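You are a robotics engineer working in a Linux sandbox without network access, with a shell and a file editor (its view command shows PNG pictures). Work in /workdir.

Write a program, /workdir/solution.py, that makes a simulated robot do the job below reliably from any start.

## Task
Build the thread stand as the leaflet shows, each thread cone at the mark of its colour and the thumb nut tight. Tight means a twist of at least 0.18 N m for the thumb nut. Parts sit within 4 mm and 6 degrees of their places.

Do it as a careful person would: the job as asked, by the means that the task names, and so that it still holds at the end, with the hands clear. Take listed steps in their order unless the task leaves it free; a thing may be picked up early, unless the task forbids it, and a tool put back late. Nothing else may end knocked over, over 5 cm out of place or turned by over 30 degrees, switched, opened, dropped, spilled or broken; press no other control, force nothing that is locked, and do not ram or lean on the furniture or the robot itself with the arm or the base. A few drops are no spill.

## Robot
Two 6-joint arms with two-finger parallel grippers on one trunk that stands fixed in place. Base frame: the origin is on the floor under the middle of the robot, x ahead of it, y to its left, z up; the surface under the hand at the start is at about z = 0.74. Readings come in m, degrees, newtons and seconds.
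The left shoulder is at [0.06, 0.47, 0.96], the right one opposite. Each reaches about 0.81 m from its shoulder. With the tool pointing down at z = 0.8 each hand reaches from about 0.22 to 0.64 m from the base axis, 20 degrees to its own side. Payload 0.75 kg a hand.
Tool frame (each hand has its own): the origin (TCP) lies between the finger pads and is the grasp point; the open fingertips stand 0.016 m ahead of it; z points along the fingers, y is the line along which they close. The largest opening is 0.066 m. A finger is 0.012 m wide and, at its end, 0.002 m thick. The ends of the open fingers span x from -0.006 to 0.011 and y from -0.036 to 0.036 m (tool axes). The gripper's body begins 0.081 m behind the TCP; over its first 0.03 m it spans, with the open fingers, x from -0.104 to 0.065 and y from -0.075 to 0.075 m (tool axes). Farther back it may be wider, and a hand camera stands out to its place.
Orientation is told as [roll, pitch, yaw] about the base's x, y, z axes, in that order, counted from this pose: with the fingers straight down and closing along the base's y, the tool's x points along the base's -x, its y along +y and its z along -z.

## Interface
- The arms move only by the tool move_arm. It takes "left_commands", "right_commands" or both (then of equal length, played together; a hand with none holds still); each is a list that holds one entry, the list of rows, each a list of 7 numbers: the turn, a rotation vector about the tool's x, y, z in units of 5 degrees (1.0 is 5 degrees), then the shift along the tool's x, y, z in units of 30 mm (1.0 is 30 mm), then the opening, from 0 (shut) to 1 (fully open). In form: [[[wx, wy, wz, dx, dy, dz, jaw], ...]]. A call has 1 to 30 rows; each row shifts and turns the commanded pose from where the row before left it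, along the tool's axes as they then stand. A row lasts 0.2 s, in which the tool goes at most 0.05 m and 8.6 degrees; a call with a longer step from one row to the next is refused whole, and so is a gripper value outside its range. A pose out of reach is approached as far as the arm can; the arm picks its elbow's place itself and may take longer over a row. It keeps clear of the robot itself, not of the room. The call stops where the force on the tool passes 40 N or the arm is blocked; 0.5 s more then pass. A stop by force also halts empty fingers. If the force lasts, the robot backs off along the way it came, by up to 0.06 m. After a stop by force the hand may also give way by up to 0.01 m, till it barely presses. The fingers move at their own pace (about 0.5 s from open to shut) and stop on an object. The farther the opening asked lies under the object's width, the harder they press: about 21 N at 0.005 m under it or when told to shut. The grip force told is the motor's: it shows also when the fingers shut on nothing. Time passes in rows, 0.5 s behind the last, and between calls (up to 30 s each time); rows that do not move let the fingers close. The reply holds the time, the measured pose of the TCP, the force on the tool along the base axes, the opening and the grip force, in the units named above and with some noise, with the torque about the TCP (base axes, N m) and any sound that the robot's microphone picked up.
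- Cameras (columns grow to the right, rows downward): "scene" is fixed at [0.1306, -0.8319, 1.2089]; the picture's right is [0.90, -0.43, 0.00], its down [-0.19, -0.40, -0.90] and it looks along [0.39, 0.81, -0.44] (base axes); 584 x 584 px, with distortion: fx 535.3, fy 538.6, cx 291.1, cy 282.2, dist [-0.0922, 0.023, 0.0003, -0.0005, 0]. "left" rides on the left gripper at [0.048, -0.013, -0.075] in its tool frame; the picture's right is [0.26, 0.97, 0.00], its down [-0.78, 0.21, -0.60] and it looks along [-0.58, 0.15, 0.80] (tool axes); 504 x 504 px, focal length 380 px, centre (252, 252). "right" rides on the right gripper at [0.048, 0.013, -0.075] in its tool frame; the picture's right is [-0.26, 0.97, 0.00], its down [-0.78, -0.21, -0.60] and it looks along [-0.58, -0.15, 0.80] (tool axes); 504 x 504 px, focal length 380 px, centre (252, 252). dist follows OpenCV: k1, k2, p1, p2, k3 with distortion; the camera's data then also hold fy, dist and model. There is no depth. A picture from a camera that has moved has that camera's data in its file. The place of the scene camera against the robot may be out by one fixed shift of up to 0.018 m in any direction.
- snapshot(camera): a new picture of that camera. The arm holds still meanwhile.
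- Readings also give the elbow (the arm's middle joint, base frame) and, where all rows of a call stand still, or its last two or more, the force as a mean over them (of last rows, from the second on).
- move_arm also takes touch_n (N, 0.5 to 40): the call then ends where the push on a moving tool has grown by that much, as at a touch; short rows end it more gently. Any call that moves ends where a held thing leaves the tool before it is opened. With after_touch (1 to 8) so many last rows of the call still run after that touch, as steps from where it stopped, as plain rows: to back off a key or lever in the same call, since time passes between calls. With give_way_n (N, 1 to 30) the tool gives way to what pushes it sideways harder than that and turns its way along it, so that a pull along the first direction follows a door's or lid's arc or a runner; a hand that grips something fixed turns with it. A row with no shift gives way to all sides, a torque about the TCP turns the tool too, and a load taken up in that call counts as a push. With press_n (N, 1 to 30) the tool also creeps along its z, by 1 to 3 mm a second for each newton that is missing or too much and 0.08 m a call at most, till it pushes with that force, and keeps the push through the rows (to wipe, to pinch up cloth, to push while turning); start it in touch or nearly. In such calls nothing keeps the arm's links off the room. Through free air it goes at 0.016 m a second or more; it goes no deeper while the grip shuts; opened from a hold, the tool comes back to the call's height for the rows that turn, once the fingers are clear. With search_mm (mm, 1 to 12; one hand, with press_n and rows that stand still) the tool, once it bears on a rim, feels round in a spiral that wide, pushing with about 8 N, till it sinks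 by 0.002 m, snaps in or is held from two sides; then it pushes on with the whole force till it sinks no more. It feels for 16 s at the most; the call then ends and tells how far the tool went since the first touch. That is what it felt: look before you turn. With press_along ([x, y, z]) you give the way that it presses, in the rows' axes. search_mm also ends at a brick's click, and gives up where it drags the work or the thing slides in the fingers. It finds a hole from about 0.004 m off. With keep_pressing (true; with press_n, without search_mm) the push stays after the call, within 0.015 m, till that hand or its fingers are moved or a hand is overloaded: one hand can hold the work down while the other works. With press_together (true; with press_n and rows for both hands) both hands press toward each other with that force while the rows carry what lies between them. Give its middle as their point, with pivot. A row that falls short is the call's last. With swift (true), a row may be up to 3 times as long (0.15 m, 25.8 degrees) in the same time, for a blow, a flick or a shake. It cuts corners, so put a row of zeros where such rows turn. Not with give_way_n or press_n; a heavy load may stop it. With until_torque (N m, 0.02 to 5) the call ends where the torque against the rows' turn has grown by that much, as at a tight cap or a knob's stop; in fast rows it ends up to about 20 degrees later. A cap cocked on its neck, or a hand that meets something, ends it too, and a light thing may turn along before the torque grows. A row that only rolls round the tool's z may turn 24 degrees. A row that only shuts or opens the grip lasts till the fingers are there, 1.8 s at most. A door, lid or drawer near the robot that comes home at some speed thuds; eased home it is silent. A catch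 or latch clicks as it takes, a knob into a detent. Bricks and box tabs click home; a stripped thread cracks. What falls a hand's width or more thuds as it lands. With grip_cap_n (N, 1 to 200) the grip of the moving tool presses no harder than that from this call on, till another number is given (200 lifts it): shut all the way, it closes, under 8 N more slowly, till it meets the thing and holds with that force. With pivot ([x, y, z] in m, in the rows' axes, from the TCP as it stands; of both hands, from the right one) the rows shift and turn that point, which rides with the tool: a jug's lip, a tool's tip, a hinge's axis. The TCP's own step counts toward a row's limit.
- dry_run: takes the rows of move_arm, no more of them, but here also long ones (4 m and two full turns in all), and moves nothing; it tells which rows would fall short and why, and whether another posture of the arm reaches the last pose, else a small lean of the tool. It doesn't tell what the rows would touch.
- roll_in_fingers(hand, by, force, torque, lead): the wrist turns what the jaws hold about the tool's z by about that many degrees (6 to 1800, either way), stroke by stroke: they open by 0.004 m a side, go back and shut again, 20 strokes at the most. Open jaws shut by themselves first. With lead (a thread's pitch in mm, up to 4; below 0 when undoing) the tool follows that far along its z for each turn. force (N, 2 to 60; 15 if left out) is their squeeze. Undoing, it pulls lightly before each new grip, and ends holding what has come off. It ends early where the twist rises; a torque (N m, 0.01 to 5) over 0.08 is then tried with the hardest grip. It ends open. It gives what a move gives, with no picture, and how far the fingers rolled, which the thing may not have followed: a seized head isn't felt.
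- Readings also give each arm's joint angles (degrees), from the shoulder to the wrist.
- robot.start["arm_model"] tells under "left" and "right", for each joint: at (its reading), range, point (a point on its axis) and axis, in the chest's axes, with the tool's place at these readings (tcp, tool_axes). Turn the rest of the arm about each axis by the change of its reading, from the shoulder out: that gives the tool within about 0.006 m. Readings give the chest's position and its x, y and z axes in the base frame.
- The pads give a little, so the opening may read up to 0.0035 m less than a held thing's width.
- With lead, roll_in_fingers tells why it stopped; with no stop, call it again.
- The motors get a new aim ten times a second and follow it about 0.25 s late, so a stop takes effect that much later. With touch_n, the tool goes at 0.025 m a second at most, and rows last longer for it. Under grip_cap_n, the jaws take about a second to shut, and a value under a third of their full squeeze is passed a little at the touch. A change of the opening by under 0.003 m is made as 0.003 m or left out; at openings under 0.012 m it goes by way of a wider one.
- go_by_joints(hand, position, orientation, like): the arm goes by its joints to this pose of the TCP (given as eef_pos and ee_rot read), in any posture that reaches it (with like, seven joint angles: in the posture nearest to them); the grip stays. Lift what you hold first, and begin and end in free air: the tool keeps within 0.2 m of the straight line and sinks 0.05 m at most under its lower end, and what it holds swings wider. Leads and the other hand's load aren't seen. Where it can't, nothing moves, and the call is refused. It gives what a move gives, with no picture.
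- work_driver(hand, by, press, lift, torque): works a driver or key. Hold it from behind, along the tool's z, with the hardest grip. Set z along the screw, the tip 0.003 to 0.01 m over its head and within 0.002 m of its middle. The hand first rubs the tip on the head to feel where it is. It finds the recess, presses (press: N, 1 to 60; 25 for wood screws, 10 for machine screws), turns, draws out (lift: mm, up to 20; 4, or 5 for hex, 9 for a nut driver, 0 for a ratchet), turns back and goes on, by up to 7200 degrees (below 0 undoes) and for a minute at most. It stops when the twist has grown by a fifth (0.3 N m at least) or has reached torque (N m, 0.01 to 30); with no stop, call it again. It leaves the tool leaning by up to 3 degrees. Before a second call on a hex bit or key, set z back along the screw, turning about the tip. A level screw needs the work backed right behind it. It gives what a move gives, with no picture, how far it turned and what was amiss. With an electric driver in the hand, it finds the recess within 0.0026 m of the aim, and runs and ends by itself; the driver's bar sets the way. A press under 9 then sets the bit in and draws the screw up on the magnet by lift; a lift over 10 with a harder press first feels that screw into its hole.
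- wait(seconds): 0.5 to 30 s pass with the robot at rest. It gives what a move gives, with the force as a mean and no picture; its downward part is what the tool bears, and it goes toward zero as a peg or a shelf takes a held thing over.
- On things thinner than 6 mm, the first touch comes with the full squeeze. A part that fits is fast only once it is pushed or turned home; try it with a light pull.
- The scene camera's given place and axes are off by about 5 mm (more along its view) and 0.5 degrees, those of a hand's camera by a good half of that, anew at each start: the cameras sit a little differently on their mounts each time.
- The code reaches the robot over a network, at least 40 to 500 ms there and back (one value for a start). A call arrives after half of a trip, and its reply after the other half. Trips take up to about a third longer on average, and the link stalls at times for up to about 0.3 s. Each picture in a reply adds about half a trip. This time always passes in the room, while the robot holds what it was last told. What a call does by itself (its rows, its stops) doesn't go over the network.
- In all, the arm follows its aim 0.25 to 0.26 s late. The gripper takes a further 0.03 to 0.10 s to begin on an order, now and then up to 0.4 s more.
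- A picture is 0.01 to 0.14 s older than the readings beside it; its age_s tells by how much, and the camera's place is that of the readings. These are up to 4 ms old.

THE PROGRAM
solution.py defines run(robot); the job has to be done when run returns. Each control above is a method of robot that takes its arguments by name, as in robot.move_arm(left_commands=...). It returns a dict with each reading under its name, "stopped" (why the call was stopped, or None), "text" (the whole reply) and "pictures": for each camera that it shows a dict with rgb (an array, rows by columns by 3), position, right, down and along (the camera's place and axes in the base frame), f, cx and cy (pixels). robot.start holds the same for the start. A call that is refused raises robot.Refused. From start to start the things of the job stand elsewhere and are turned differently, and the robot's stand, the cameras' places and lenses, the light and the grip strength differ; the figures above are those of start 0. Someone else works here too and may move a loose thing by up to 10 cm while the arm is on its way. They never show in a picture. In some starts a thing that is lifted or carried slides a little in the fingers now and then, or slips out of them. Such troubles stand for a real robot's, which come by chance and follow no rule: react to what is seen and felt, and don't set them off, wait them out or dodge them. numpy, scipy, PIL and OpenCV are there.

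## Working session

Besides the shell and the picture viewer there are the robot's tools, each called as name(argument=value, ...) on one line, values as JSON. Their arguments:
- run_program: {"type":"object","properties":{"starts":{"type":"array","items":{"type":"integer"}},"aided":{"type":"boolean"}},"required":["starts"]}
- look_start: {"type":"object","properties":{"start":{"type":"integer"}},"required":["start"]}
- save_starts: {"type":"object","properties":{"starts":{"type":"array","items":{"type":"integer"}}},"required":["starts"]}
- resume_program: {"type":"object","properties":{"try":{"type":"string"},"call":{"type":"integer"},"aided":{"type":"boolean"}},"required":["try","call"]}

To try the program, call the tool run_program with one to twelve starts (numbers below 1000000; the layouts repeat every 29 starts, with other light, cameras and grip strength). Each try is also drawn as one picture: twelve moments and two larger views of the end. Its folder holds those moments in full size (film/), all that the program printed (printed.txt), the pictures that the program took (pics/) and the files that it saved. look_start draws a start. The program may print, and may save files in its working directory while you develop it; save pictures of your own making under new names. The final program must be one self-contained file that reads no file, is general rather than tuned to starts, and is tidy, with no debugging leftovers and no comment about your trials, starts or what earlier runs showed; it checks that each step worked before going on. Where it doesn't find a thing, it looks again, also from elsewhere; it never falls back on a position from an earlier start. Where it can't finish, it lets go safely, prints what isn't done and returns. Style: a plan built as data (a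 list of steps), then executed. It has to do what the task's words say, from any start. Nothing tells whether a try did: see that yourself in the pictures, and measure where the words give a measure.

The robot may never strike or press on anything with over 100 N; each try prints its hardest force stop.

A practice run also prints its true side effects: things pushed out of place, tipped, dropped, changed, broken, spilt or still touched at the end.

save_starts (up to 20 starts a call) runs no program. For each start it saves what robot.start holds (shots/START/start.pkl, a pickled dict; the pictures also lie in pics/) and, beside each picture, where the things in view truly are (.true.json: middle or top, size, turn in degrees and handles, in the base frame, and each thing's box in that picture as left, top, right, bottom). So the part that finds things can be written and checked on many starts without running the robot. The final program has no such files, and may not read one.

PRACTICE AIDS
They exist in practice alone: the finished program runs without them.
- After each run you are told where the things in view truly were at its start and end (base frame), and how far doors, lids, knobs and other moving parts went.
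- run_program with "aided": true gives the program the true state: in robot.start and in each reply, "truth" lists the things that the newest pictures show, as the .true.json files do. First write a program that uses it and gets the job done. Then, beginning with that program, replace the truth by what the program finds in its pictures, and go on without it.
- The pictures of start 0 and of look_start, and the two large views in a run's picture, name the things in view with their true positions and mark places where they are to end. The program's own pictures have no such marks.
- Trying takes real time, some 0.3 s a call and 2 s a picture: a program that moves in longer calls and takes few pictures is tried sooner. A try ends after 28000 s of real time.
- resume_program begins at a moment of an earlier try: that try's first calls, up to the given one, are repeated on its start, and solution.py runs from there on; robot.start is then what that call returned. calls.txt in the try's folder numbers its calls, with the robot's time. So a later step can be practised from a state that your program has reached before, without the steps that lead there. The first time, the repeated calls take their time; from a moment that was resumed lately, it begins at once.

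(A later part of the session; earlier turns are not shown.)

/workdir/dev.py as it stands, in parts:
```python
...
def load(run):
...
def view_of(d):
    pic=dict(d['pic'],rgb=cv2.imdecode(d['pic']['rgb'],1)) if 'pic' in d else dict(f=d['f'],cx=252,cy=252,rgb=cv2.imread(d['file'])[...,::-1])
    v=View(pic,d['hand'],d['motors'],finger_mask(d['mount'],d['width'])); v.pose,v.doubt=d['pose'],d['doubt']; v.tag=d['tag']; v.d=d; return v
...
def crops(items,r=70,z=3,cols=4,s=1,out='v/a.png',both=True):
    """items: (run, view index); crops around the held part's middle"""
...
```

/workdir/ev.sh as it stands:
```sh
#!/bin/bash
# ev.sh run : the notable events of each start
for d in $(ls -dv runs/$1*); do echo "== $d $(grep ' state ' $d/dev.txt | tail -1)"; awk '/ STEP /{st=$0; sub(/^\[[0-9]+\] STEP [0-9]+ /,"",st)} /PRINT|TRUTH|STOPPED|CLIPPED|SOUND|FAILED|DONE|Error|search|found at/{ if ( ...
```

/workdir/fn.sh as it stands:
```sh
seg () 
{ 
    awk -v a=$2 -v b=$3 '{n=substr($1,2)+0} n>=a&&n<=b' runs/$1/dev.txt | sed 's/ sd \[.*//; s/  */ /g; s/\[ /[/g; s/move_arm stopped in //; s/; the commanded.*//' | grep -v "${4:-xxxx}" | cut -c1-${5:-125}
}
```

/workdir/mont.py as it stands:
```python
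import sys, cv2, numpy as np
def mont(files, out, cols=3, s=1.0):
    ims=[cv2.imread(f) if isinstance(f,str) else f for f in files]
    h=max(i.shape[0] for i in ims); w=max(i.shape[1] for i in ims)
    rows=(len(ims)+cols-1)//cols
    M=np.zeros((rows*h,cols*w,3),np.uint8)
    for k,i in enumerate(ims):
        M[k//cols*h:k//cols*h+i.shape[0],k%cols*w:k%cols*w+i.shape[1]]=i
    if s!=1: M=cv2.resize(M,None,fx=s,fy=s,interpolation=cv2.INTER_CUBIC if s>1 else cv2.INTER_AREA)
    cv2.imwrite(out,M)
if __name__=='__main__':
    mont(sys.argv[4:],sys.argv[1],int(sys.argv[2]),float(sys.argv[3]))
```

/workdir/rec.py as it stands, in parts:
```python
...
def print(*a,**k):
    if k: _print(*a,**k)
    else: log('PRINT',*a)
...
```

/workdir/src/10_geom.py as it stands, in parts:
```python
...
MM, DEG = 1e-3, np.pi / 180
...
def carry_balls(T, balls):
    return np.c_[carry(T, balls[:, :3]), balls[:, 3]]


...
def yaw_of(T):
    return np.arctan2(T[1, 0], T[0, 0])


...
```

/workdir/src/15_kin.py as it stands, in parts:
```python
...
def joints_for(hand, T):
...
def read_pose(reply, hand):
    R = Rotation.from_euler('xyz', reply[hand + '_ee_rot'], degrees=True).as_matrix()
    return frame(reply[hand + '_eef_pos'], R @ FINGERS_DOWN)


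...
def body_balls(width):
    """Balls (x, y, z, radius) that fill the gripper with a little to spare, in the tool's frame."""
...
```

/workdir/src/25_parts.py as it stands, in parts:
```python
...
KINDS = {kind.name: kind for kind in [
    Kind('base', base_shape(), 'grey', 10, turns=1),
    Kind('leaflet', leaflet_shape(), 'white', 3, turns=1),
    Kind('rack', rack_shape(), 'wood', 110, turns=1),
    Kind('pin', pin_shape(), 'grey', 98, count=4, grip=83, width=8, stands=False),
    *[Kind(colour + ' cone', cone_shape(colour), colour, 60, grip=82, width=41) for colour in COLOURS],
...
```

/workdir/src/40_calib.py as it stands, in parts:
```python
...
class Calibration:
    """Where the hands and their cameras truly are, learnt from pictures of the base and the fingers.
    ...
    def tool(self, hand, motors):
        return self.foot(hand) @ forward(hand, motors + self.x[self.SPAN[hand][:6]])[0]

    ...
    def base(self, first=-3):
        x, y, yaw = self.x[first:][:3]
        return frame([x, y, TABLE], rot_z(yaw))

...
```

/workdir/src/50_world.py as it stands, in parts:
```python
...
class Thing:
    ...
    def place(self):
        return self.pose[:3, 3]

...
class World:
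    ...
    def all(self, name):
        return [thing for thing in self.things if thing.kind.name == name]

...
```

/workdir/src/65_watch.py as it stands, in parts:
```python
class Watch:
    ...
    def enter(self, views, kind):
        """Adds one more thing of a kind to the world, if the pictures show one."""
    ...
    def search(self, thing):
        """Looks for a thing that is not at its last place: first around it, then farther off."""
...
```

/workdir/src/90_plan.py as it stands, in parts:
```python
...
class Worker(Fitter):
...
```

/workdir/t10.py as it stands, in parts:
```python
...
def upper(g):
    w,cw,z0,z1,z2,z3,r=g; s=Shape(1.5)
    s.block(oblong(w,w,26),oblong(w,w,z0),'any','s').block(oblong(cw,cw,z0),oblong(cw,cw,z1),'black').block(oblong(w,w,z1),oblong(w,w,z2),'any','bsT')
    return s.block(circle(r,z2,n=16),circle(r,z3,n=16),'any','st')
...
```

View /workdir/v/a.png

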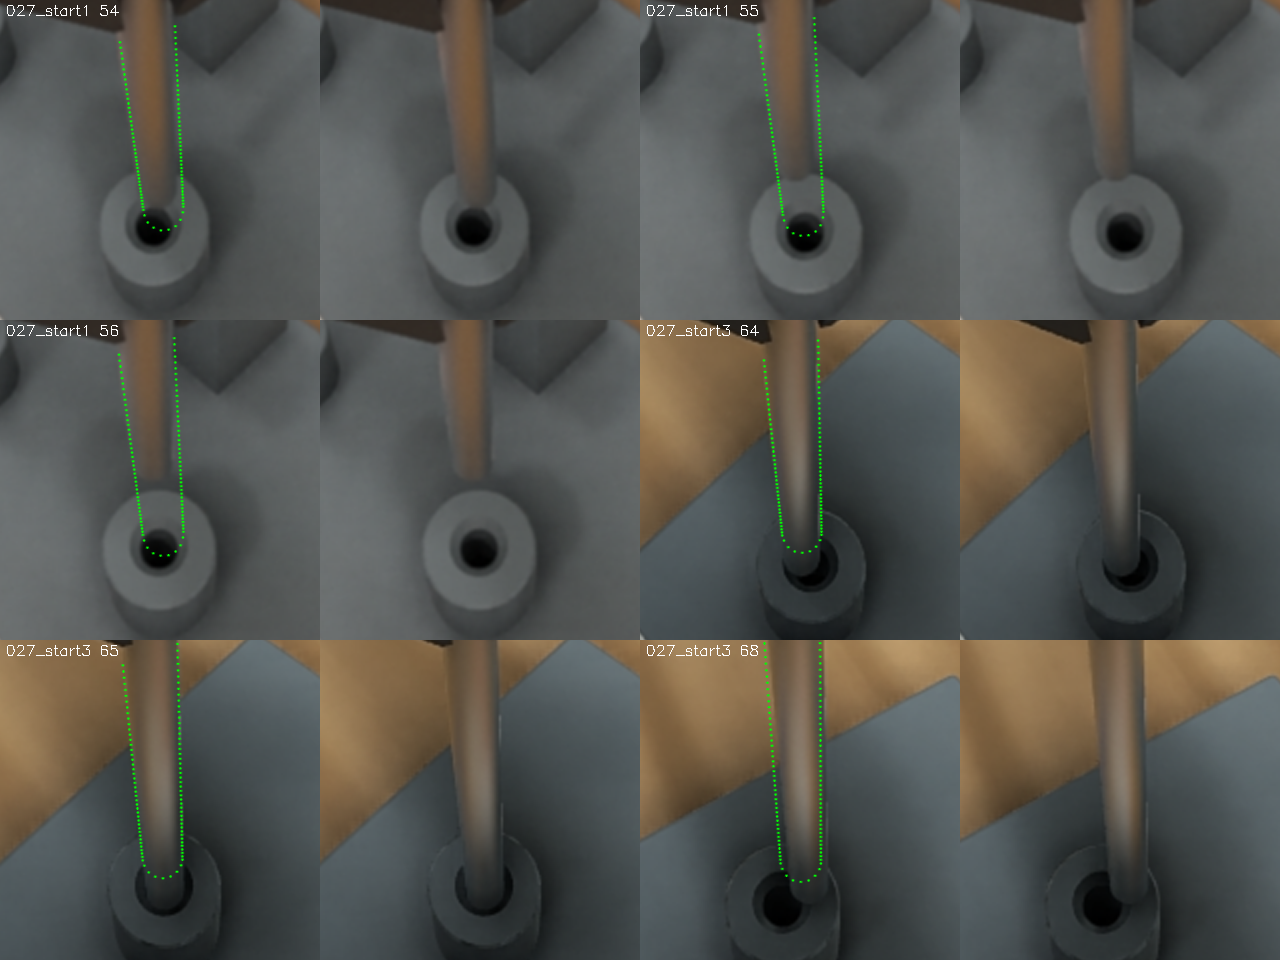

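```bash
cd /workdir && . fn.sh; seg 027_start4 612 632 "settle\|TRUTH"; echo; seg 027_start5 592 610 "settle\|TRUTH"; echo; seg 027_start7 368 400 "TRUTH" 200; echo; seg 027_start11 128 160 "settle\|TRUTH"; echo; seg 027_start3 30 42; sed -n 36,42p runs/027_start3/calls.txt
```

```text
[612] line short [-2.5 1.4 -13.7 1.4 0.3 -0.1] F [0.4 2.5 7.4]
[613] wiggle 13.8 -> 13.5
[614] wiggle 13.5 -> 14.0
[615] line short [-0.2 0.7 9.5 -0.8 -0.6 -0. ] F [0.6 -2.4 -5.5]
[616] held v92 False sup 0.16 n 19 [2.1 -1.1 -1.4 0.3 1. -0.4]
[616] fit base v92 False sup 0.00 n 0 [0. 0. 0.6 0. 0. 0. ]
[621] line short [-0.2 0.3 -3.5 0.3 0.3 0.1] F [2.1 -5.9 0.5]
[622] wiggle 66.2 -> 53.1
[623] line short [-1. 0.8 -3.7 0.2 0.3 0.2] F [1.9 -7. 0.9]
[624] wiggle 53.9 -> 40.4
[625] line short [-0.9 1. -5.6 0.1 0.1 -0. ] F [4.3 -7.9 -0.1]
[626] wiggle 43.2 -> 32.4
[627] line short [-0.5 1.1 -8.9 0.6 0.5 0.2] F [1.8 -1.3 2.7]
[628] STOPPED row 24 (left hand): the held thing left the tool
[628] trouble in follow : the left arm was stopped: stopped in row 24 (left hand): the held thing left the tool
[628] trouble in wiggle : the left arm was stopped: stopped in row 24 (left hand): the held thing left the tool
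[629] line short [-1.2 1.2 -16.7 1.8 1. 0.2] F [1.5 -1.9 -5.4]
[629] trouble in insert : the left arm was stopped: stopped in row 24 (left hand): the held thing left the tool
[629] PRINT cone 4: the left arm was stopped: stopped in row 24 (left hand): the held thing left the tool
[630] search green cone [290.2 -141.6 740. ]

[592] wiggle 30.9 -> 19.8
[593] line short [-1.2 -0.1 -7.6 0.4 0.2 -0.2] F [0. 0.9 3.9]
[594] wiggle 20.1 -> 15.7
[595] wiggle 15.7 -> 16.2
[596] line short [-0.5 0.7 5.8 -0.3 -0.3 -0.1] F [2.4 -2.1 -6.1]
[597] held v90 False sup 0.12 n 9 [1.6 -1.2 -2.2 0.3 1.1 -0.6]
[597] fit base v90 False sup 0.00 n 0 [0. 0. 0.1 -0.3 -0.4 0. ]
[602] line short [-1.2 0.1 -8.1 0.5 0.3 -0.2] F [0. -1. 2.6]
[603] wiggle 70.8 -> 54.3
[604] line short [-2.1 0.4 -4.7 0.5 0.4 -0.5] F [2.4 -5.5 2.4]
[605] wiggle 54.8 -> 40.1
[606] line short [-0.9 -0.1 -6.5 0.2 0.4 -0.2] F [0.9 -2.2 1.6]
[607] STOPPED row 16 (left hand): the held thing left the tool
[607] trouble in follow : the left arm was stopped: stopped in row 16 (left hand): the held thing left the tool
[607] trouble in wiggle : the left arm was stopped: stopped in row 16 (left hand): the held thing left the tool
[608] line short [-0.2 1.7 -17.1 1.6 0.8 0.4] F [0.8 -1.7 -5.4]
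[608] trouble in insert : the left arm was stopped: stopped in row 16 (left hand): the held thing left the tool
[608] PRINT cone 4: the left arm was stopped: stopped in row 16 (left hand): the held thing left the tool
[609] search green cone [320.6 -158.3 740. ]

[368] line short [-0.9 0.1 -1. 0.1 0.1 0.2] F [1. 2.1 3.2]
[369] line short [-0.8 0.2 -0.1 0.1 0.1 0.2] F [1.7 0.6 3.1]
[370] line short [-0.4 -0.2 -1.1 0.1 0.1 0.1] F [1. 0. 3.5]
[371] line short [-0.1 0.4 -0.4 0.2 0. 0.1] F [0.3 -1.9 3.4]
[372] line short [-0.2 -0.1 -1.3 0.2 0. 0.1] F [0. 0.3 3.4]
[372] inserted at 1.3
[375] line short [0.3 0.4 3.4 0.5 -0.3 -0. ] F [0.8 0.5 -4.4]
[377] fit base v76 True sup 0.90 n 797 [-0. 0.1 0.1 0. 0. 0. ]
[377] alone plate v76 True sup 0.95 n 173 [0.1 -0.4 -0.2 -0.1 0.1 0. ]
[377] state s9 t=836 real=899 cpu=127 mb=437
[377] STEP 9 plate 4
[377] pick plate right tilt 10 side 0 [249.1 -437.6 740.1] q [6. 13. 148. 7.5 28.6 -165.9]
[380] fit plate v77 True sup 0.99 n 201 [-0. 0.8 0.4 -0. -0. -0.8]
[381] settle 1 calls miss 0.5 [0.4 0.4 -3.6 0.1 0.7 -0.2]
[382] CLIPPED ["right hand out of reach, approached as far as the arm can: row 3 (row 3: the arm would meet the robot's body; short by 0.003 m and 0.0 degrees)"]
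[383] PRINT plate 4: it found no way there; nothing moved
[383] pick plate right tilt 10 side 0 [249.1 -436.8 740.5] q [6.2 13. 148. 7.8 28.5 -165.2]
[385] fit plate v78 True sup 0.99 n 195 [-0.1 0.1 0. -0. 0. 0.2]
[393] settle 8 calls miss 1.7 [1.7 -0.3 -4.5 -0.2 0. 0.2]
[394] CLIPPED ["right hand out of reach, approached as far as the arm can: row 3 (row 3: the arm would meet the robot's body; short by 0.005 m and 0.0 degrees)"]
[395] trouble in follow : the right arm was at the end of its reach
[395] trouble in line : the right arm was at the end of its reach
[395] trouble in pick : the right arm was at the end of its reach
[395] PRINT plate 4: the right arm was at the end of its reach
[395] pick plate right tilt 10 side 0 [249. -436.7 740.5] q [6.2 13. 148. 7.7 28.5 -165.2]
[397] fit plate v79 True sup 0.99 n 208 [0.1 -0.2 0.2 0. -0. -0.1]
[398] settle 1 calls miss 0.9 [0.8 0.4 -1.6 0. 0.3 0.6]
[399] CLIPPED ["right hand out of reach, approached as far as the arm can: row 2 (row 2: the arm would meet the robot's body; short by 0.008 m and 0.0 degrees)"]
[400] trouble in follow : the right arm was at the end of its reach
[400] trouble in line : the right arm was at the end of its reach
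[400] trouble in pick : the right arm was at the end of its reach
[400] PRINT plate 4: the right arm was at the end of its reach
[400] FAILED plate 4
[400] state failed t=866 real=920 cpu=129 mb=437

[129] fit base v38 True sup 0.94 n 302 [-0.4 -0.2 0.1 0. -0. -0.1]
[131] line short [0.1 0.9 -0.4 0.2 0.2 -0.1] F [0.5 -1.8 3.4]
[136] fit base v39 True sup 0.93 n 810 [0.5 -0.1 -0. -0. 0. 0. ]
[138] line short [2. 1. 1.8 0.5 -0.3 0.1] F [-7.7 -5.6 2.9]
[141] both [467.9 166. 774.3 24.2 19.7 1.6 -0.4] [468.9 -55.2 772.1 24.4 21.8 -1. 3.3]
[142] both [446.6 166.3 774.1 24.2 20. 1.4 0.2] [445.9 -54.1 772.1 24.4 22.1 1.4 -1.1]
[143] both [425.4 166.2 774.1 24.2 18.7 2.1 -0.7] [423.2 -53.6 772. 24.2 19. 1.6 -6.1]
[144] both [401.7 166.4 774.2 24.2 19.2 1.7 0.1] [399.6 -52.8 771.8 24.2 18.3 -2.4 1.7]
[145] both [375.5 163.4 774.5 22.2 17.4 -0.7 -0.5] [374.4 -51.9 772. 24.2 18. 1.4 0.7]
[146] STOPPED row 6 (left hand): the held thing left the tool
[146] trouble in move_both : the arms were stopped: stopped in row 6 (left hand): the held thing left the tool
[149] line short [-3.3 3.7 -4.4 0.7 0.6 -0.2] F [-0.5 0.4 -5.7]
[151] line short [-2.4 -4.9 -7.5 -1.1 0.4 0. ] F [-0.2 -0.3 -5.3]
[152] PRINT slide the base within reach: the arms were stopped: stopped in row 6 (left hand): the held thing left the tool
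[156] fit base v40 False sup 0.32 n 111 [-0.9 5.3 -0. 0. -0. -0.8]
[156] PRINT slide the base within reach: the base was not at its place
[159] fit base v41 False sup 0.33 n 113 [-1. 5.4 0.1 0. 0. -0.8]
[159] PRINT slide the base within reach: the base was not at its place
[159] FAILED slide the base within reach
[159] state failed t=428 real=459 cpu=80 mb=434

[40] STOPPED row 20 (left hand): the force on the tool passed its limit at 40 N (the readings are from after the stop)
[40] trouble in follow : the left arm was stopped: stopped in row 20 (left hand): the force on the tool passed its limit at 4
[40] PRINT find the parts: the left arm was stopped: stopped in row 20 (left hand): the force on the tool passed its limit at
36 116.0 s move_arm
37 116.1 s snapshot
38 120.1 s move_arm
39 120.2 s snapshot
40 125.0 s move_arm
41 127.2 s go_by_joints
42 128.1 s go_by_joints
```

```bash
cd /workdir && python - <<'E'
from dev import *
D=load('027_start3')
for i in range(10,17):
    d=D['views'][i]; print(i,d['call'],d['hand'],d['tool'][:3,3],d['motors']/DEG)
for r,a in (('027_start4',(88,89,90,91,92)),('027_start5',(87,88,89,90))):
    D=load(r)
    for i in a: d=D['views'][i]; print(r,i,d['call'],d['tag'],d['held'],d['hand'],d['tool'][:3,3],np.degrees(np.arccos(-d['tool'][2,2])))
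E
. fn.sh; seg 027_start4 590 612 "settle\|TRUTH"; ls runs/027_start3/film; grep -n "" runs/027_start3/calls.txt | sed -n 1p
```

```text
10 28 right [ 0.398 -0.072  0.936] [ 38.092  25.648  85.151  37.396  59.081 -79.53 ]
11 31 right [0.299 0.047 0.925] [ 68.711  47.287  42.463 -10.394  88.122  75.562]
12 35 left [0.216 0.299 0.958] [-45.949 -16.006 126.975  -3.208  75.693  -8.486]
13 37 left [0.246 0.421 0.95 ] [-17.171 -33.65  141.814   1.293  64.901 -28.646]
14 39 left [0.446 0.4   1.048] [-9.366  6.057 84.646 -2.431 88.579 -4.729]
15 45 left [0.35  0.01  0.959] [-54.512  44.141  41.172  -9.256  96.509 -71.686]
16 47 left [0.353 0.122 0.961] [-45.585  22.262  78.38  -10.249  81.978 -69.347]
027_start4 88 552 pick green cone green cone left [ 0.29  -0.139  0.957] 36.908353719136535
027_start4 89 569 pick green cone green cone left [ 0.289 -0.139  0.951] 36.37430749472561
027_start4 90 585 pick green cone green cone left [ 0.286 -0.139  0.952] 36.43969652653195
027_start4 91 602 pick green cone green cone left [ 0.289 -0.136  0.953] 36.678792498179
027_start4 92 616 pick green cone green cone left [ 0.288 -0.139  0.948] 35.719202612505015
027_start5 87 543 pick green cone green cone left [ 0.321 -0.157  0.947] 42.10554390862788
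027_start5 88 563 pick green cone green cone left [ 0.319 -0.157  0.955] 42.741574622820046
027_start5 89 579 pick green cone green cone left [ 0.32  -0.156  0.953] 42.00730358067384
027_start5 90 597 pick green cone green cone left [ 0.32  -0.159  0.951] 42.424660455048055
[590] wiggle 69.5 -> 52.1
[591] line short [-0.8 1.3 -4. 0.4 -0.2 0.1] F [2. -5.8 1. ]
[592] wiggle 54.2 -> 38.8
[593] line short [-1.3 -0.1 -2.4 0.1 0.1 -0. ] F [0.9 -0.7 1.6]
[594] line short [-2.3 -0.1 -7. 0.4 0.5 -0.1] F [-0.4 1.6 4.2]
[595] wiggle 32.1 -> 17.6
[596] line short [-2. -0.8 -5.1 0.1 0.1 -0.2] F [0.3 2. 3.6]
[597] wiggle 17.6 -> 11.5
[598] line short [-2.6 2.2 -12.2 1.2 0.6 -0. ] F [2. -2. 6.]
[599] wiggle 12.3 -> 12.2
[600] wiggle 12.2 -> 12.5
[601] line short [-1.5 0. 3.6 -0. 0.1 -0.1] F [1.4 -1.4 -6.1]
[602] held v91 False sup 0.24 n 28 [3.5 -1.9 -0.9 0.5 1.4 -0.7]
[602] fit base v91 False sup 0.00 n 0 [0. 0. 0.6 0. 0. 0. ]
[606] line short [0.3 -0.8 -0.8 0.2 0. -0.1] F [0.1 -0.1 2.7]
[607] line short [0.6 -0.9 -0.2 0.1 -0. -0.1] F [0.3 -1. 2.7]
[608] line short [0.7 -1.2 0.3 -0. 0.1 0.2] F [-1. 2. 1.4]
[609] line short [-0.7 -1.4 -4. 0.3 0.1 0.1] F [-0.4 0.6 3.8]
[610] wiggle 29.0 -> 16.2
[611] line short [-2.4 -0.7 -3. 0.1 -0.1 -0. ] F [1. 1.3 4.2]
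[612] line short [-2.5 1.4 -13.7 1.4 0.3 -0.1] F [0.4 2.5 7.4]
00_0s.png
01_36s.png
02_75s.png
03_108s.png
04_143s.png
05_185s.png
06_250s.png
07_334s.png
08_422s.png
09_528s.png
10_694s.png
11_844s.png
1:1 1.3 s go_by_joints
```

```bash
cd /workdir && python -c "
from dev import *
crops([('027_start4',88),('027_start4',89),('027_start4',92),('027_start5',87),('027_start5',88),('027_start5',90)],r=252,z=1,cols=3,both=False,s=.85)"; . fn.sh; seg 027_start4 541 570 "settle\|TRUTH"; cat > solution.py <<'E'
def run(robot):
    print(robot.start['text'])
    robot.snapshot(camera='left')
E
```

```text
[541] wiggle 60.6 -> 46.9
[542] line short [-0.9 2.5 -8.5 0.8 0.2 0. ] F [0.6 0.5 2.6]
[543] wiggle 46.1 -> 35.1
[544] line short [-1.4 0.7 -6.6 0.4 0.2 -0.1] F [-1.4 2.6 2.6]
[545] wiggle 31.7 -> 17.7
[546] line short [-0.7 1.4 -7.5 0.6 0.7 -0.1] F [-0.5 0. 2.8]
[547] wiggle 20.1 -> 7.2
[548] line short [0.1 0.4 -8.5 0.4 0.6 0.1] F [-0.8 1.5 4. ]
[549] wiggle 8.5 -> 4.6
[550] wiggle 4.6 -> 4.7
[551] line short [-1.8 1.7 -0.2 0. 0.5 0.2] F [0. -2.3 -6.2]
[552] held v88 False sup 0.33 n 42 [5.2 1. -1.6 -0.4 1.5 0.5]
[552] fit base v88 False sup 0.00 n 0 [0. 0. 0.6 0. 0. 0. ]
[558] line short [-1.4 1.8 -4.9 0.4 0.3 0.1] F [0.3 -0.5 4. ]
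[559] wiggle 67.6 -> 48.7
[560] line short [0.1 1.7 2.1 0.1 0. -0. ] F [5.4 -12.9 -1.8]
[561] line short [0.4 0.6 -3.6 0.5 0.2 -0. ] F [0.1 -2.4 2. ]
[562] wiggle 41.2 -> 21.4
[563] line short [-0.3 0.4 0.7 0.1 -0. 0.1] F [3. -5.4 -1.9]
[564] line short [-0.3 0.6 -2.7 0.4 0.2 -0.1] F [-0.2 2.7 2.4]
[565] line short [-0.1 1.3 -6.1 0.8 0.4 -0.2] F [-2.9 5.5 3.4]
[566] wiggle 6.2 -> 5.7
[567] wiggle 5.7 -> 5.9
[568] line short [-0.1 2.5 6. -0.2 -0.3 -0.1] F [0.5 -2.5 -5.8]
[569] held v89 False sup 0.26 n 33 [3.8 0.6 -3.9 -0.2 2.8 0.2]
[569] fit base v89 False sup 0.00 n 0 [0. 0. 0.6 0. 0. 0. ]
```

View /workdir/v/a.png

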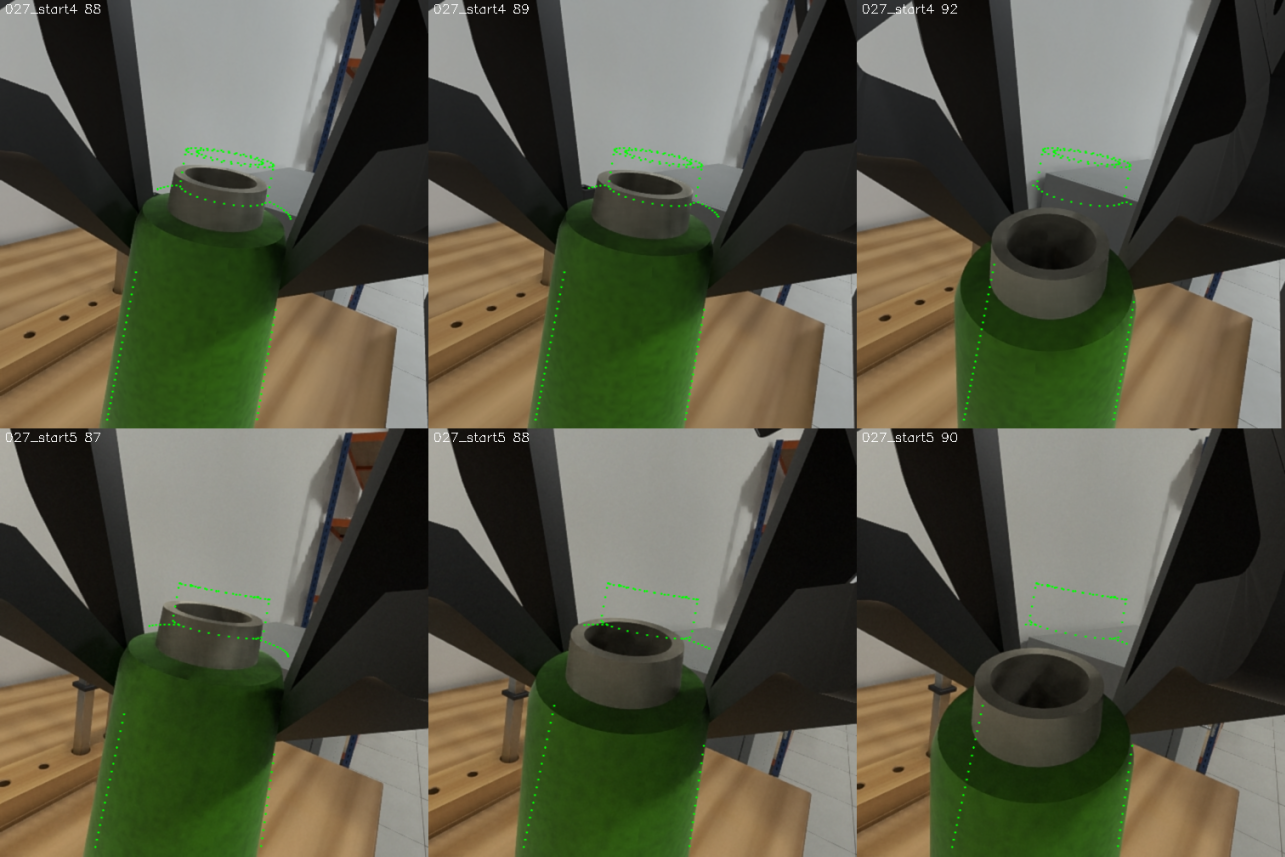

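resume_program(try="027_start3", call=40)

```text
start 3: the program ran to its end; ended at 125 s after 1 calls; force stops 1, the hardest at 40 N; side effects: none; picture: runs/028_start3/film.png
truly, at the start (base frame, m): thread stand base middle [0.394, 0.09, 0.768], turned -87.0 degrees; spool pin middle [0.459, -0.105, 0.796], turned -91.0 degrees; spool plate middle [0.239, -0.181, 0.744], turned -119.0 degrees; cone holder middle [0.209, 0.316, 0.759], turned 127.0 degrees; blue thread cone middle [0.35, 0.339, 0.795], turned -111.0 degrees; spool pin middle [0.459, -0.14, 0.796], turned -91.0 degrees; spool plate middle [0.378, -0.139, 0.744], turned 39.0 degrees; cone holder middle [0.262, 0.405, 0.759], turned 87.0 degrees; orange thread cone middle [0.619, 0.397, 0.795], turned -112.0 degrees; spool pin middle [0.458, -0.175, 0.796], turned -91.0 degrees; spool plate middle [0.221, -0.317, 0.744], turned -90.0 degrees; cone holder middle [0.304, 0.496, 0.759], turned 145.0 degrees; red thread cone middle [0.44, 0.303, 0.795], turned 36.0 degrees; spool pin middle [0.458, -0.21, 0.796], turned -91.0 degrees; spool plate middle [0.309, -0.296, 0.744], turned 161.0 degrees; cone holder middle [0.458, 0.41, 0.759], turned -4.0 degrees
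truly, at the end (base frame, m): thread stand base middle [0.394, 0.09, 0.768], turned -87.0 degrees; spool pin middle [0.459, -0.105, 0.796], turned -91.0 degrees; spool plate middle [0.239, -0.181, 0.744], turned -119.0 degrees; cone holder middle [0.209, 0.316, 0.759], turned 127.0 degrees; blue thread cone middle [0.35, 0.339, 0.795], turned -111.0 degrees; spool pin middle [0.459, -0.14, 0.796], turned -91.0 degrees; spool plate middle [0.378, -0.139, 0.744], turned 39.0 degrees; cone holder middle [0.262, 0.405, 0.759], turned 87.0 degrees; orange thread cone middle [0.619, 0.397, 0.795], turned -112.0 degrees; spool pin middle [0.458, -0.175, 0.796], turned -91.0 degrees; spool plate middle [0.221, -0.317, 0.744], turned -90.0 degrees; cone holder middle [0.304, 0.496, 0.759], turned 145.0 degrees; red thread cone middle [0.44, 0.303, 0.795], turned 36.0 degrees; spool pin middle [0.458, -0.21, 0.796], turned -91.0 degrees; spool plate middle [0.309, -0.296, 0.744], turned 161.0 degrees; cone holder middle [0.458, 0.41, 0.759], turned -4.0 degrees
t: 125.0
left_eef_pos: [0.581, 0.4866, 0.9952]
left_ee_rot: [-2.3, 3.0, -18.7]
left_force: [7.1, 1.7, 6.8]
left_torque: [-0.08, -1.37, -0.24]
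left_width: 0.0659
left_grasp_force: 0.1
left_joint angles: [-2.2, 39.5, 0.0, 42.7, 1.1, 101.5, -20.7]
left_elbow: [0.297, 0.479, 1.154]
right_eef_pos: [0.2998, -0.4518, 1.0539]
right_ee_rot: [-0.4, -0.2, -2.4]
right_force: [1.9, 1.4, 0.5]
right_torque: [-0.04, 0.08, -0.07]
right_width: 0.0659
right_grasp_force: 0.1
right_joint angles: [4.6, -22.5, 0.0, 113.7, -0.4, 88.7, 6.9]
right_elbow: [-0.0001, -0.4748, 1.2598]
left joints allow a turn about the tool's z of: [150.0, -190.0]
chest position: [-0.0004, 0.0, 0.9601]
chest axes: [[1.0, -0.0001, 0.0004], [0.0001, 1.0, 0.0], [-0.0004, 0.0, 1.0]]
stops so far: 1, the hardest at 40 N
stopped in row 20 (left hand): the force on the tool passed its limit at 40 N (the readings are from after the stop); the commanded pose is now the measured one
```

```bash
cd /workdir && ls runs/028_start3/pics runs/028_start3/film | head -30; python - <<'E'
from dev import *
import glob
f=sorted(glob.glob('runs/028_start3/film/*.png')); p=sorted(glob.glob('runs/028_start3/pics/*left.png'))
mont([cv2.resize(cv2.imread(x),(504,504)) for x in (f[-1],p[-1])],'v/a.png',2,1)
E
```

```text
runs/028_start3/film:
00_0s.png
01_9s.png
02_28s.png
03_36s.png
04_51s.png
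05_58s.png
06_75s.png
07_84s.png
08_98s.png
09_108s.png
10_125s.png
11_125s.png

runs/028_start3/pics:
057_left.json
057_left.png
```

View /workdir/v/a.png

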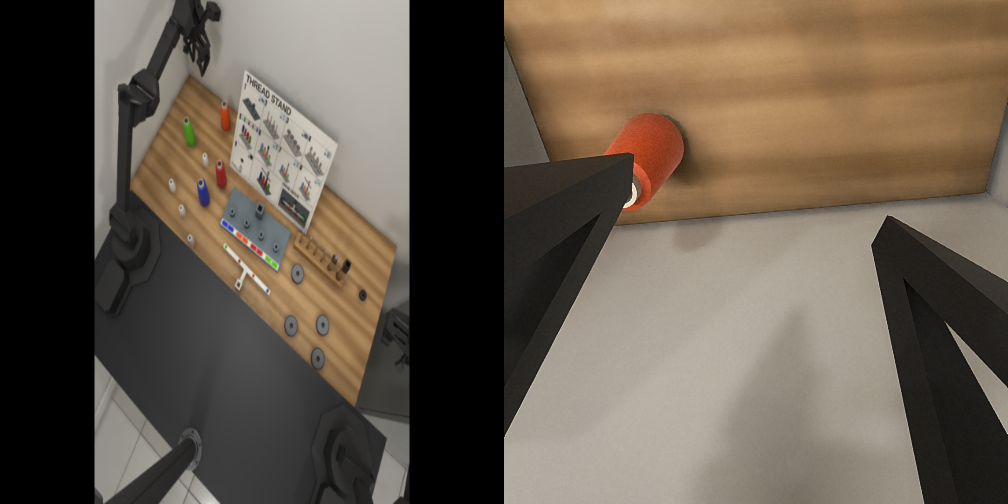

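```bash
cd /workdir && python - <<'E'
from dev import *
for s in (1,3,4,5,6,7,10,11):
    S=pickle.load(open(f'runs/027_start{s}/state_s1.pkl','rb')); T={r[0]:r[1] for r in S['things']}
    print(s,S['table'],'base',T['base'][:2,3],'leaflet',T['leaflet'][:2,3],'guide',T['guide arm'][:2,3],round(yaw_of(T['guide arm'])/DEG),'nut',T['thumb nut'][:2,3])
S=pickle.load(open(f'runs/027_start3/state_s1.pkl','rb')); cal=Calibration(); cal.__dict__.update(S['cal'])
m=joints_for('left',read_pose(dict(left_eef_pos=[0.581, 0.4866, 0.9952],left_ee_rot=[-2.3, 3.0, -18.7]),'left')); T=cal.tool('left',m); B=carry_balls(T,body_balls(.066)); print(T[:3,3],(B[:,0]+B[:,3]).max(),(B[:,1]+B[:,3]).max())
import json
for s in range(29):
    J=json.load(open(glob.glob(f'shots/{s}/pics/*scene*.true.json')[0]))['things']; print(s,J[0]['centre'][:2],end=' ')
E
grep -h "state s1 \|state s2 " runs/027*/dev.txt
```

```text
1 (array([ 0.246, -0.504]), array([0.791, 0.696])) base [0.501 0.099] leaflet [0.592 0.098] guide [0.363 0.058] -15 nut [ 0.439 -0.226]
3 (array([ 0.154, -0.504]), array([0.699, 0.696])) base [0.393 0.091] leaflet [0.502 0.093] guide [0.213 0.065] 177 nut [ 0.472 -0.414]
4 (array([ 0.198, -0.564]), array([0.743, 0.636])) base [0.447 0.032] leaflet [0.549 0.044] guide [0.303 0.049] 3 nut [ 0.366 -0.385]
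5 (array([ 0.246, -0.552]), array([0.791, 0.648])) base [0.473 0.043] leaflet [ 0.595 -0.006] guide [0.356 0.056] -6 nut [ 0.44  -0.434]
6 (array([ 0.206, -0.556]), array([0.751, 0.644])) base [0.443 0.066] leaflet [0.556 0.039] guide [0.328 0.043] 0 nut [ 0.568 -0.365]
7 (array([ 0.194, -0.548]), array([0.739, 0.652])) base [0.443 0.03 ] leaflet [0.543 0.052] guide [ 0.309 -0.007] 5 nut [ 0.269 -0.296]
10 (array([ 0.198, -0.556]), array([0.743, 0.644])) base [0.451 0.051] leaflet [0.544 0.043] guide [0.316 0.03 ] -5 nut [ 0.603 -0.381]
11 (array([ 0.246, -0.556]), array([0.791, 0.644])) base [0.51  0.056] leaflet [0.595 0.047] guide [0.373 0.046] 0 nut [ 0.304 -0.288]
[0.579 0.487 0.995] 0.6972745172046749 0.5672649879203489
0 [0.404, 0.038] 1 [0.504, 0.096] 2 [0.428, 0.052] 3 [0.394, 0.09] 4 [0.445, 0.037] 5 [0.477, 0.04] 6 [0.44, 0.068] 7 [0.447, 0.024] 8 [0.434, 0.142] 9 [0.442, 0.024] 10 [0.454, 0.052] 11 [0.512, 0.054] 12 [0.495, 0.045] 13 [0.55, 0.058] 14 [0.495, 0.045] 15 [0.488, 0.03] 16 [0.457, 0.036] 17 [0.432, 0.024] 18 [0.446, 0.038] 19 [0.498, 0.082] 20 [0.582, 0.089] 21 [0.448, 0.092] 22 [0.427, 0.058] 23 [0.545, 0.045] 24 [0.447, 0.049] 25 [0.448, 0.046] 26 [0.445, 0.05] 27 [0.495, 0.047] 28 [0.496, 0.064] [62] state s1 t=171 real=209 cpu=46 mb=420
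[190] state s2 t=485 real=492 cpu=76 mb=420
[66] state s1 t=184 real=333 cpu=81 mb=417
[198] state s2 t=480 real=595 cpu=108 mb=417
[63] state s1 t=179 real=258 cpu=54 mb=434
[100] state s1 t=286 real=297 cpu=52 mb=485
[235] state s2 t=636 real=607 cpu=97 mb=485
[66] state s1 t=202 real=258 cpu=50 mb=419
[197] state s2 t=531 real=546 cpu=85 mb=419
[63] state s1 t=198 real=241 cpu=43 mb=426
[175] state s2 t=482 real=469 cpu=64 mb=426
[64] state s1 t=186 real=255 cpu=51 mb=420
[172] state s2 t=456 real=503 cpu=79 mb=420
[79] state s1 t=278 real=372 cpu=82 mb=437
[222] state s2 t=573 real=653 cpu=113 mb=437
```

```bash
cd /workdir && cat > t25.py <<'E'
import re,glob,numpy as np
for f in sorted(glob.glob('runs/027*/dev.txt')):
    out=[]; first=False
    for l in open(f):
        m=re.search(r'pick (.*) (left|right) tilt (\d+)',l)
        if m: cur=m.groups(); first=True
        m=re.search(r'held v(\d+) (\w+) sup ([\d.]+) n \d+ \[([^\]]*)\]',l)
        if m and first:
            first=False; g=np.array(m[4].split(),float)
            if float(m[3])<.6 or abs(g[:3]).max()>2.8: out.append('%s%s t%s v%s s%s %s'%(cur[0].split()[-1][:4],cur[1][0].upper(),cur[2],m[1],m[3][1:],'%.0f,%.0f,%.0f,%.0f'%(g[0],g[1],g[2],g[4])))
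    print(f[9:16],'; '.join(out))
E
python t25.py
```

```text
start1/ pinR t0 v51 s.58 2,0,-0,2; pinR t10 v54 s.57 3,1,-1,2; pinR t0 v70 s.50 2,2,-0,2
start10 
start11 
start3/ pinR t10 v64 s.76 4,1,0,3
start4/ pinR t10 v50 s.89 -3,0,-1,-1
start5/ 
start6/ armR t0 v27 s.45 -0,0,-3,1
start7/ 
```

```bash
cd /workdir
cat > t26.py <<'E'
from dev import *
from t21 import R
import json
NAMES={'thread stand base':'base','spool pin':'pin','spool plate':'plate','cone holder':'holder','thread guide':'guide arm','pin block':'rack'}
LAST=[]
_c=confirm
def confirm(*a,**k):
    r=_c(*a,**k); LAST.append(r); return r
import dev; dev.confirm=confirm
for s in map(int,sys.argv[1:]):
    run=f'027_start{s}'; D=load(run); S=pickle.load(open(f'runs/{run}/state_s1.pkl','rb')); cal=Calibration(); cal.__dict__.update(S['cal'])
    vs=[cal.place(view_of(d)) for d in D['views'] if d['call']<=S['call']][-26:]
    k=Worker(R); w=k.world; W=k.watch; w.table=S['table']; w.things=[Thing(KINDS['base'],S['things'][0][1])]; out=[]
    for kind in KINDS.values():
        while kind.stands and len(w.all(kind.name))<kind.count:
            LAST.clear(); ok=W.enter(vs,kind); su=sorted([r[0] for r in LAST])[::-1]
            out.append('%s%s %.2f'%(kind.name[:4],'' if ok else '!',su[0] if su else 0))
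            if not ok: break
    print(s,len(vs),'; '.join(out))
E
(python t26.py 1 3 4 5 > a.txt &  python t26.py 6 7 10 11 > b.txt; wait); cat a.txt b.txt
```

```text
1 26 leaf 1.00; rack 0.84; blue 0.74; oran 0.94; red  0.90; gree 0.95; guid 0.90; plat 0.83; plat 0.80; plat 0.80; plat 0.76; hold 0.93; hold 0.95; hold 0.90; hold 0.98; thum 1.00
3 26 leaf 0.99; rack 0.91; blue 0.91; oran 0.87; red  0.87; gree 0.97; guid 0.98; plat 0.86; plat 0.91; plat 0.93; plat 0.78; hold 0.87; hold 0.99; hold 0.96; hold 0.87; thum 0.81
4 26 leaf 1.00; rack 0.83; blue 0.81; oran 0.79; red  0.88; gree 0.95; guid 0.93; plat 0.97; plat 0.88; plat 0.88; plat 0.76; hold 0.97; hold 0.93; hold 0.97; hold 0.92; thum 0.90
5 26 leaf 1.00; rack 0.89; blue 0.83; oran 0.83; red  0.93; gree 0.95; guid 0.96; plat 0.94; plat 0.86; plat 0.86; plat 0.86; hold 0.96; hold 0.98; hold 0.98; hold 1.00; thum 0.95
6 26 leaf 1.00; rack 0.88; blue 0.72; oran 0.95; red  0.92; gree 0.99; guid 0.95; plat 0.92; plat 0.85; plat 0.87; plat 0.80; hold 0.96; hold 0.93; hold 0.89; hold 0.98; thum 0.94
7 26 leaf 1.00; rack 0.90; blue 0.74; oran 0.81; red  0.86; gree 0.94; guid 0.95; plat 0.84; plat 0.92; plat 0.89; plat 0.59; hold 0.93; hold 0.96; hold 0.92; hold 0.95; thum 0.70
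10 26 leaf 1.00; rack 0.78; blue 0.81; oran 0.78; red  0.82; gree 0.93; guid 0.91; plat 0.74; plat 0.74; plat 0.73; plat 0.73; hold 0.91; hold 0.90; hold 0.96; hold 0.97; thum 0.94
11 26 leaf 1.00; rack 0.83; blue 0.78; oran 0.88; red  0.97; gree 0.96; guid 0.89; plat 0.81; plat 0.80; plat 0.78; plat 0.76; hold 0.97; hold 0.95; hold 0.91; hold 0.91; thum 0.69
```

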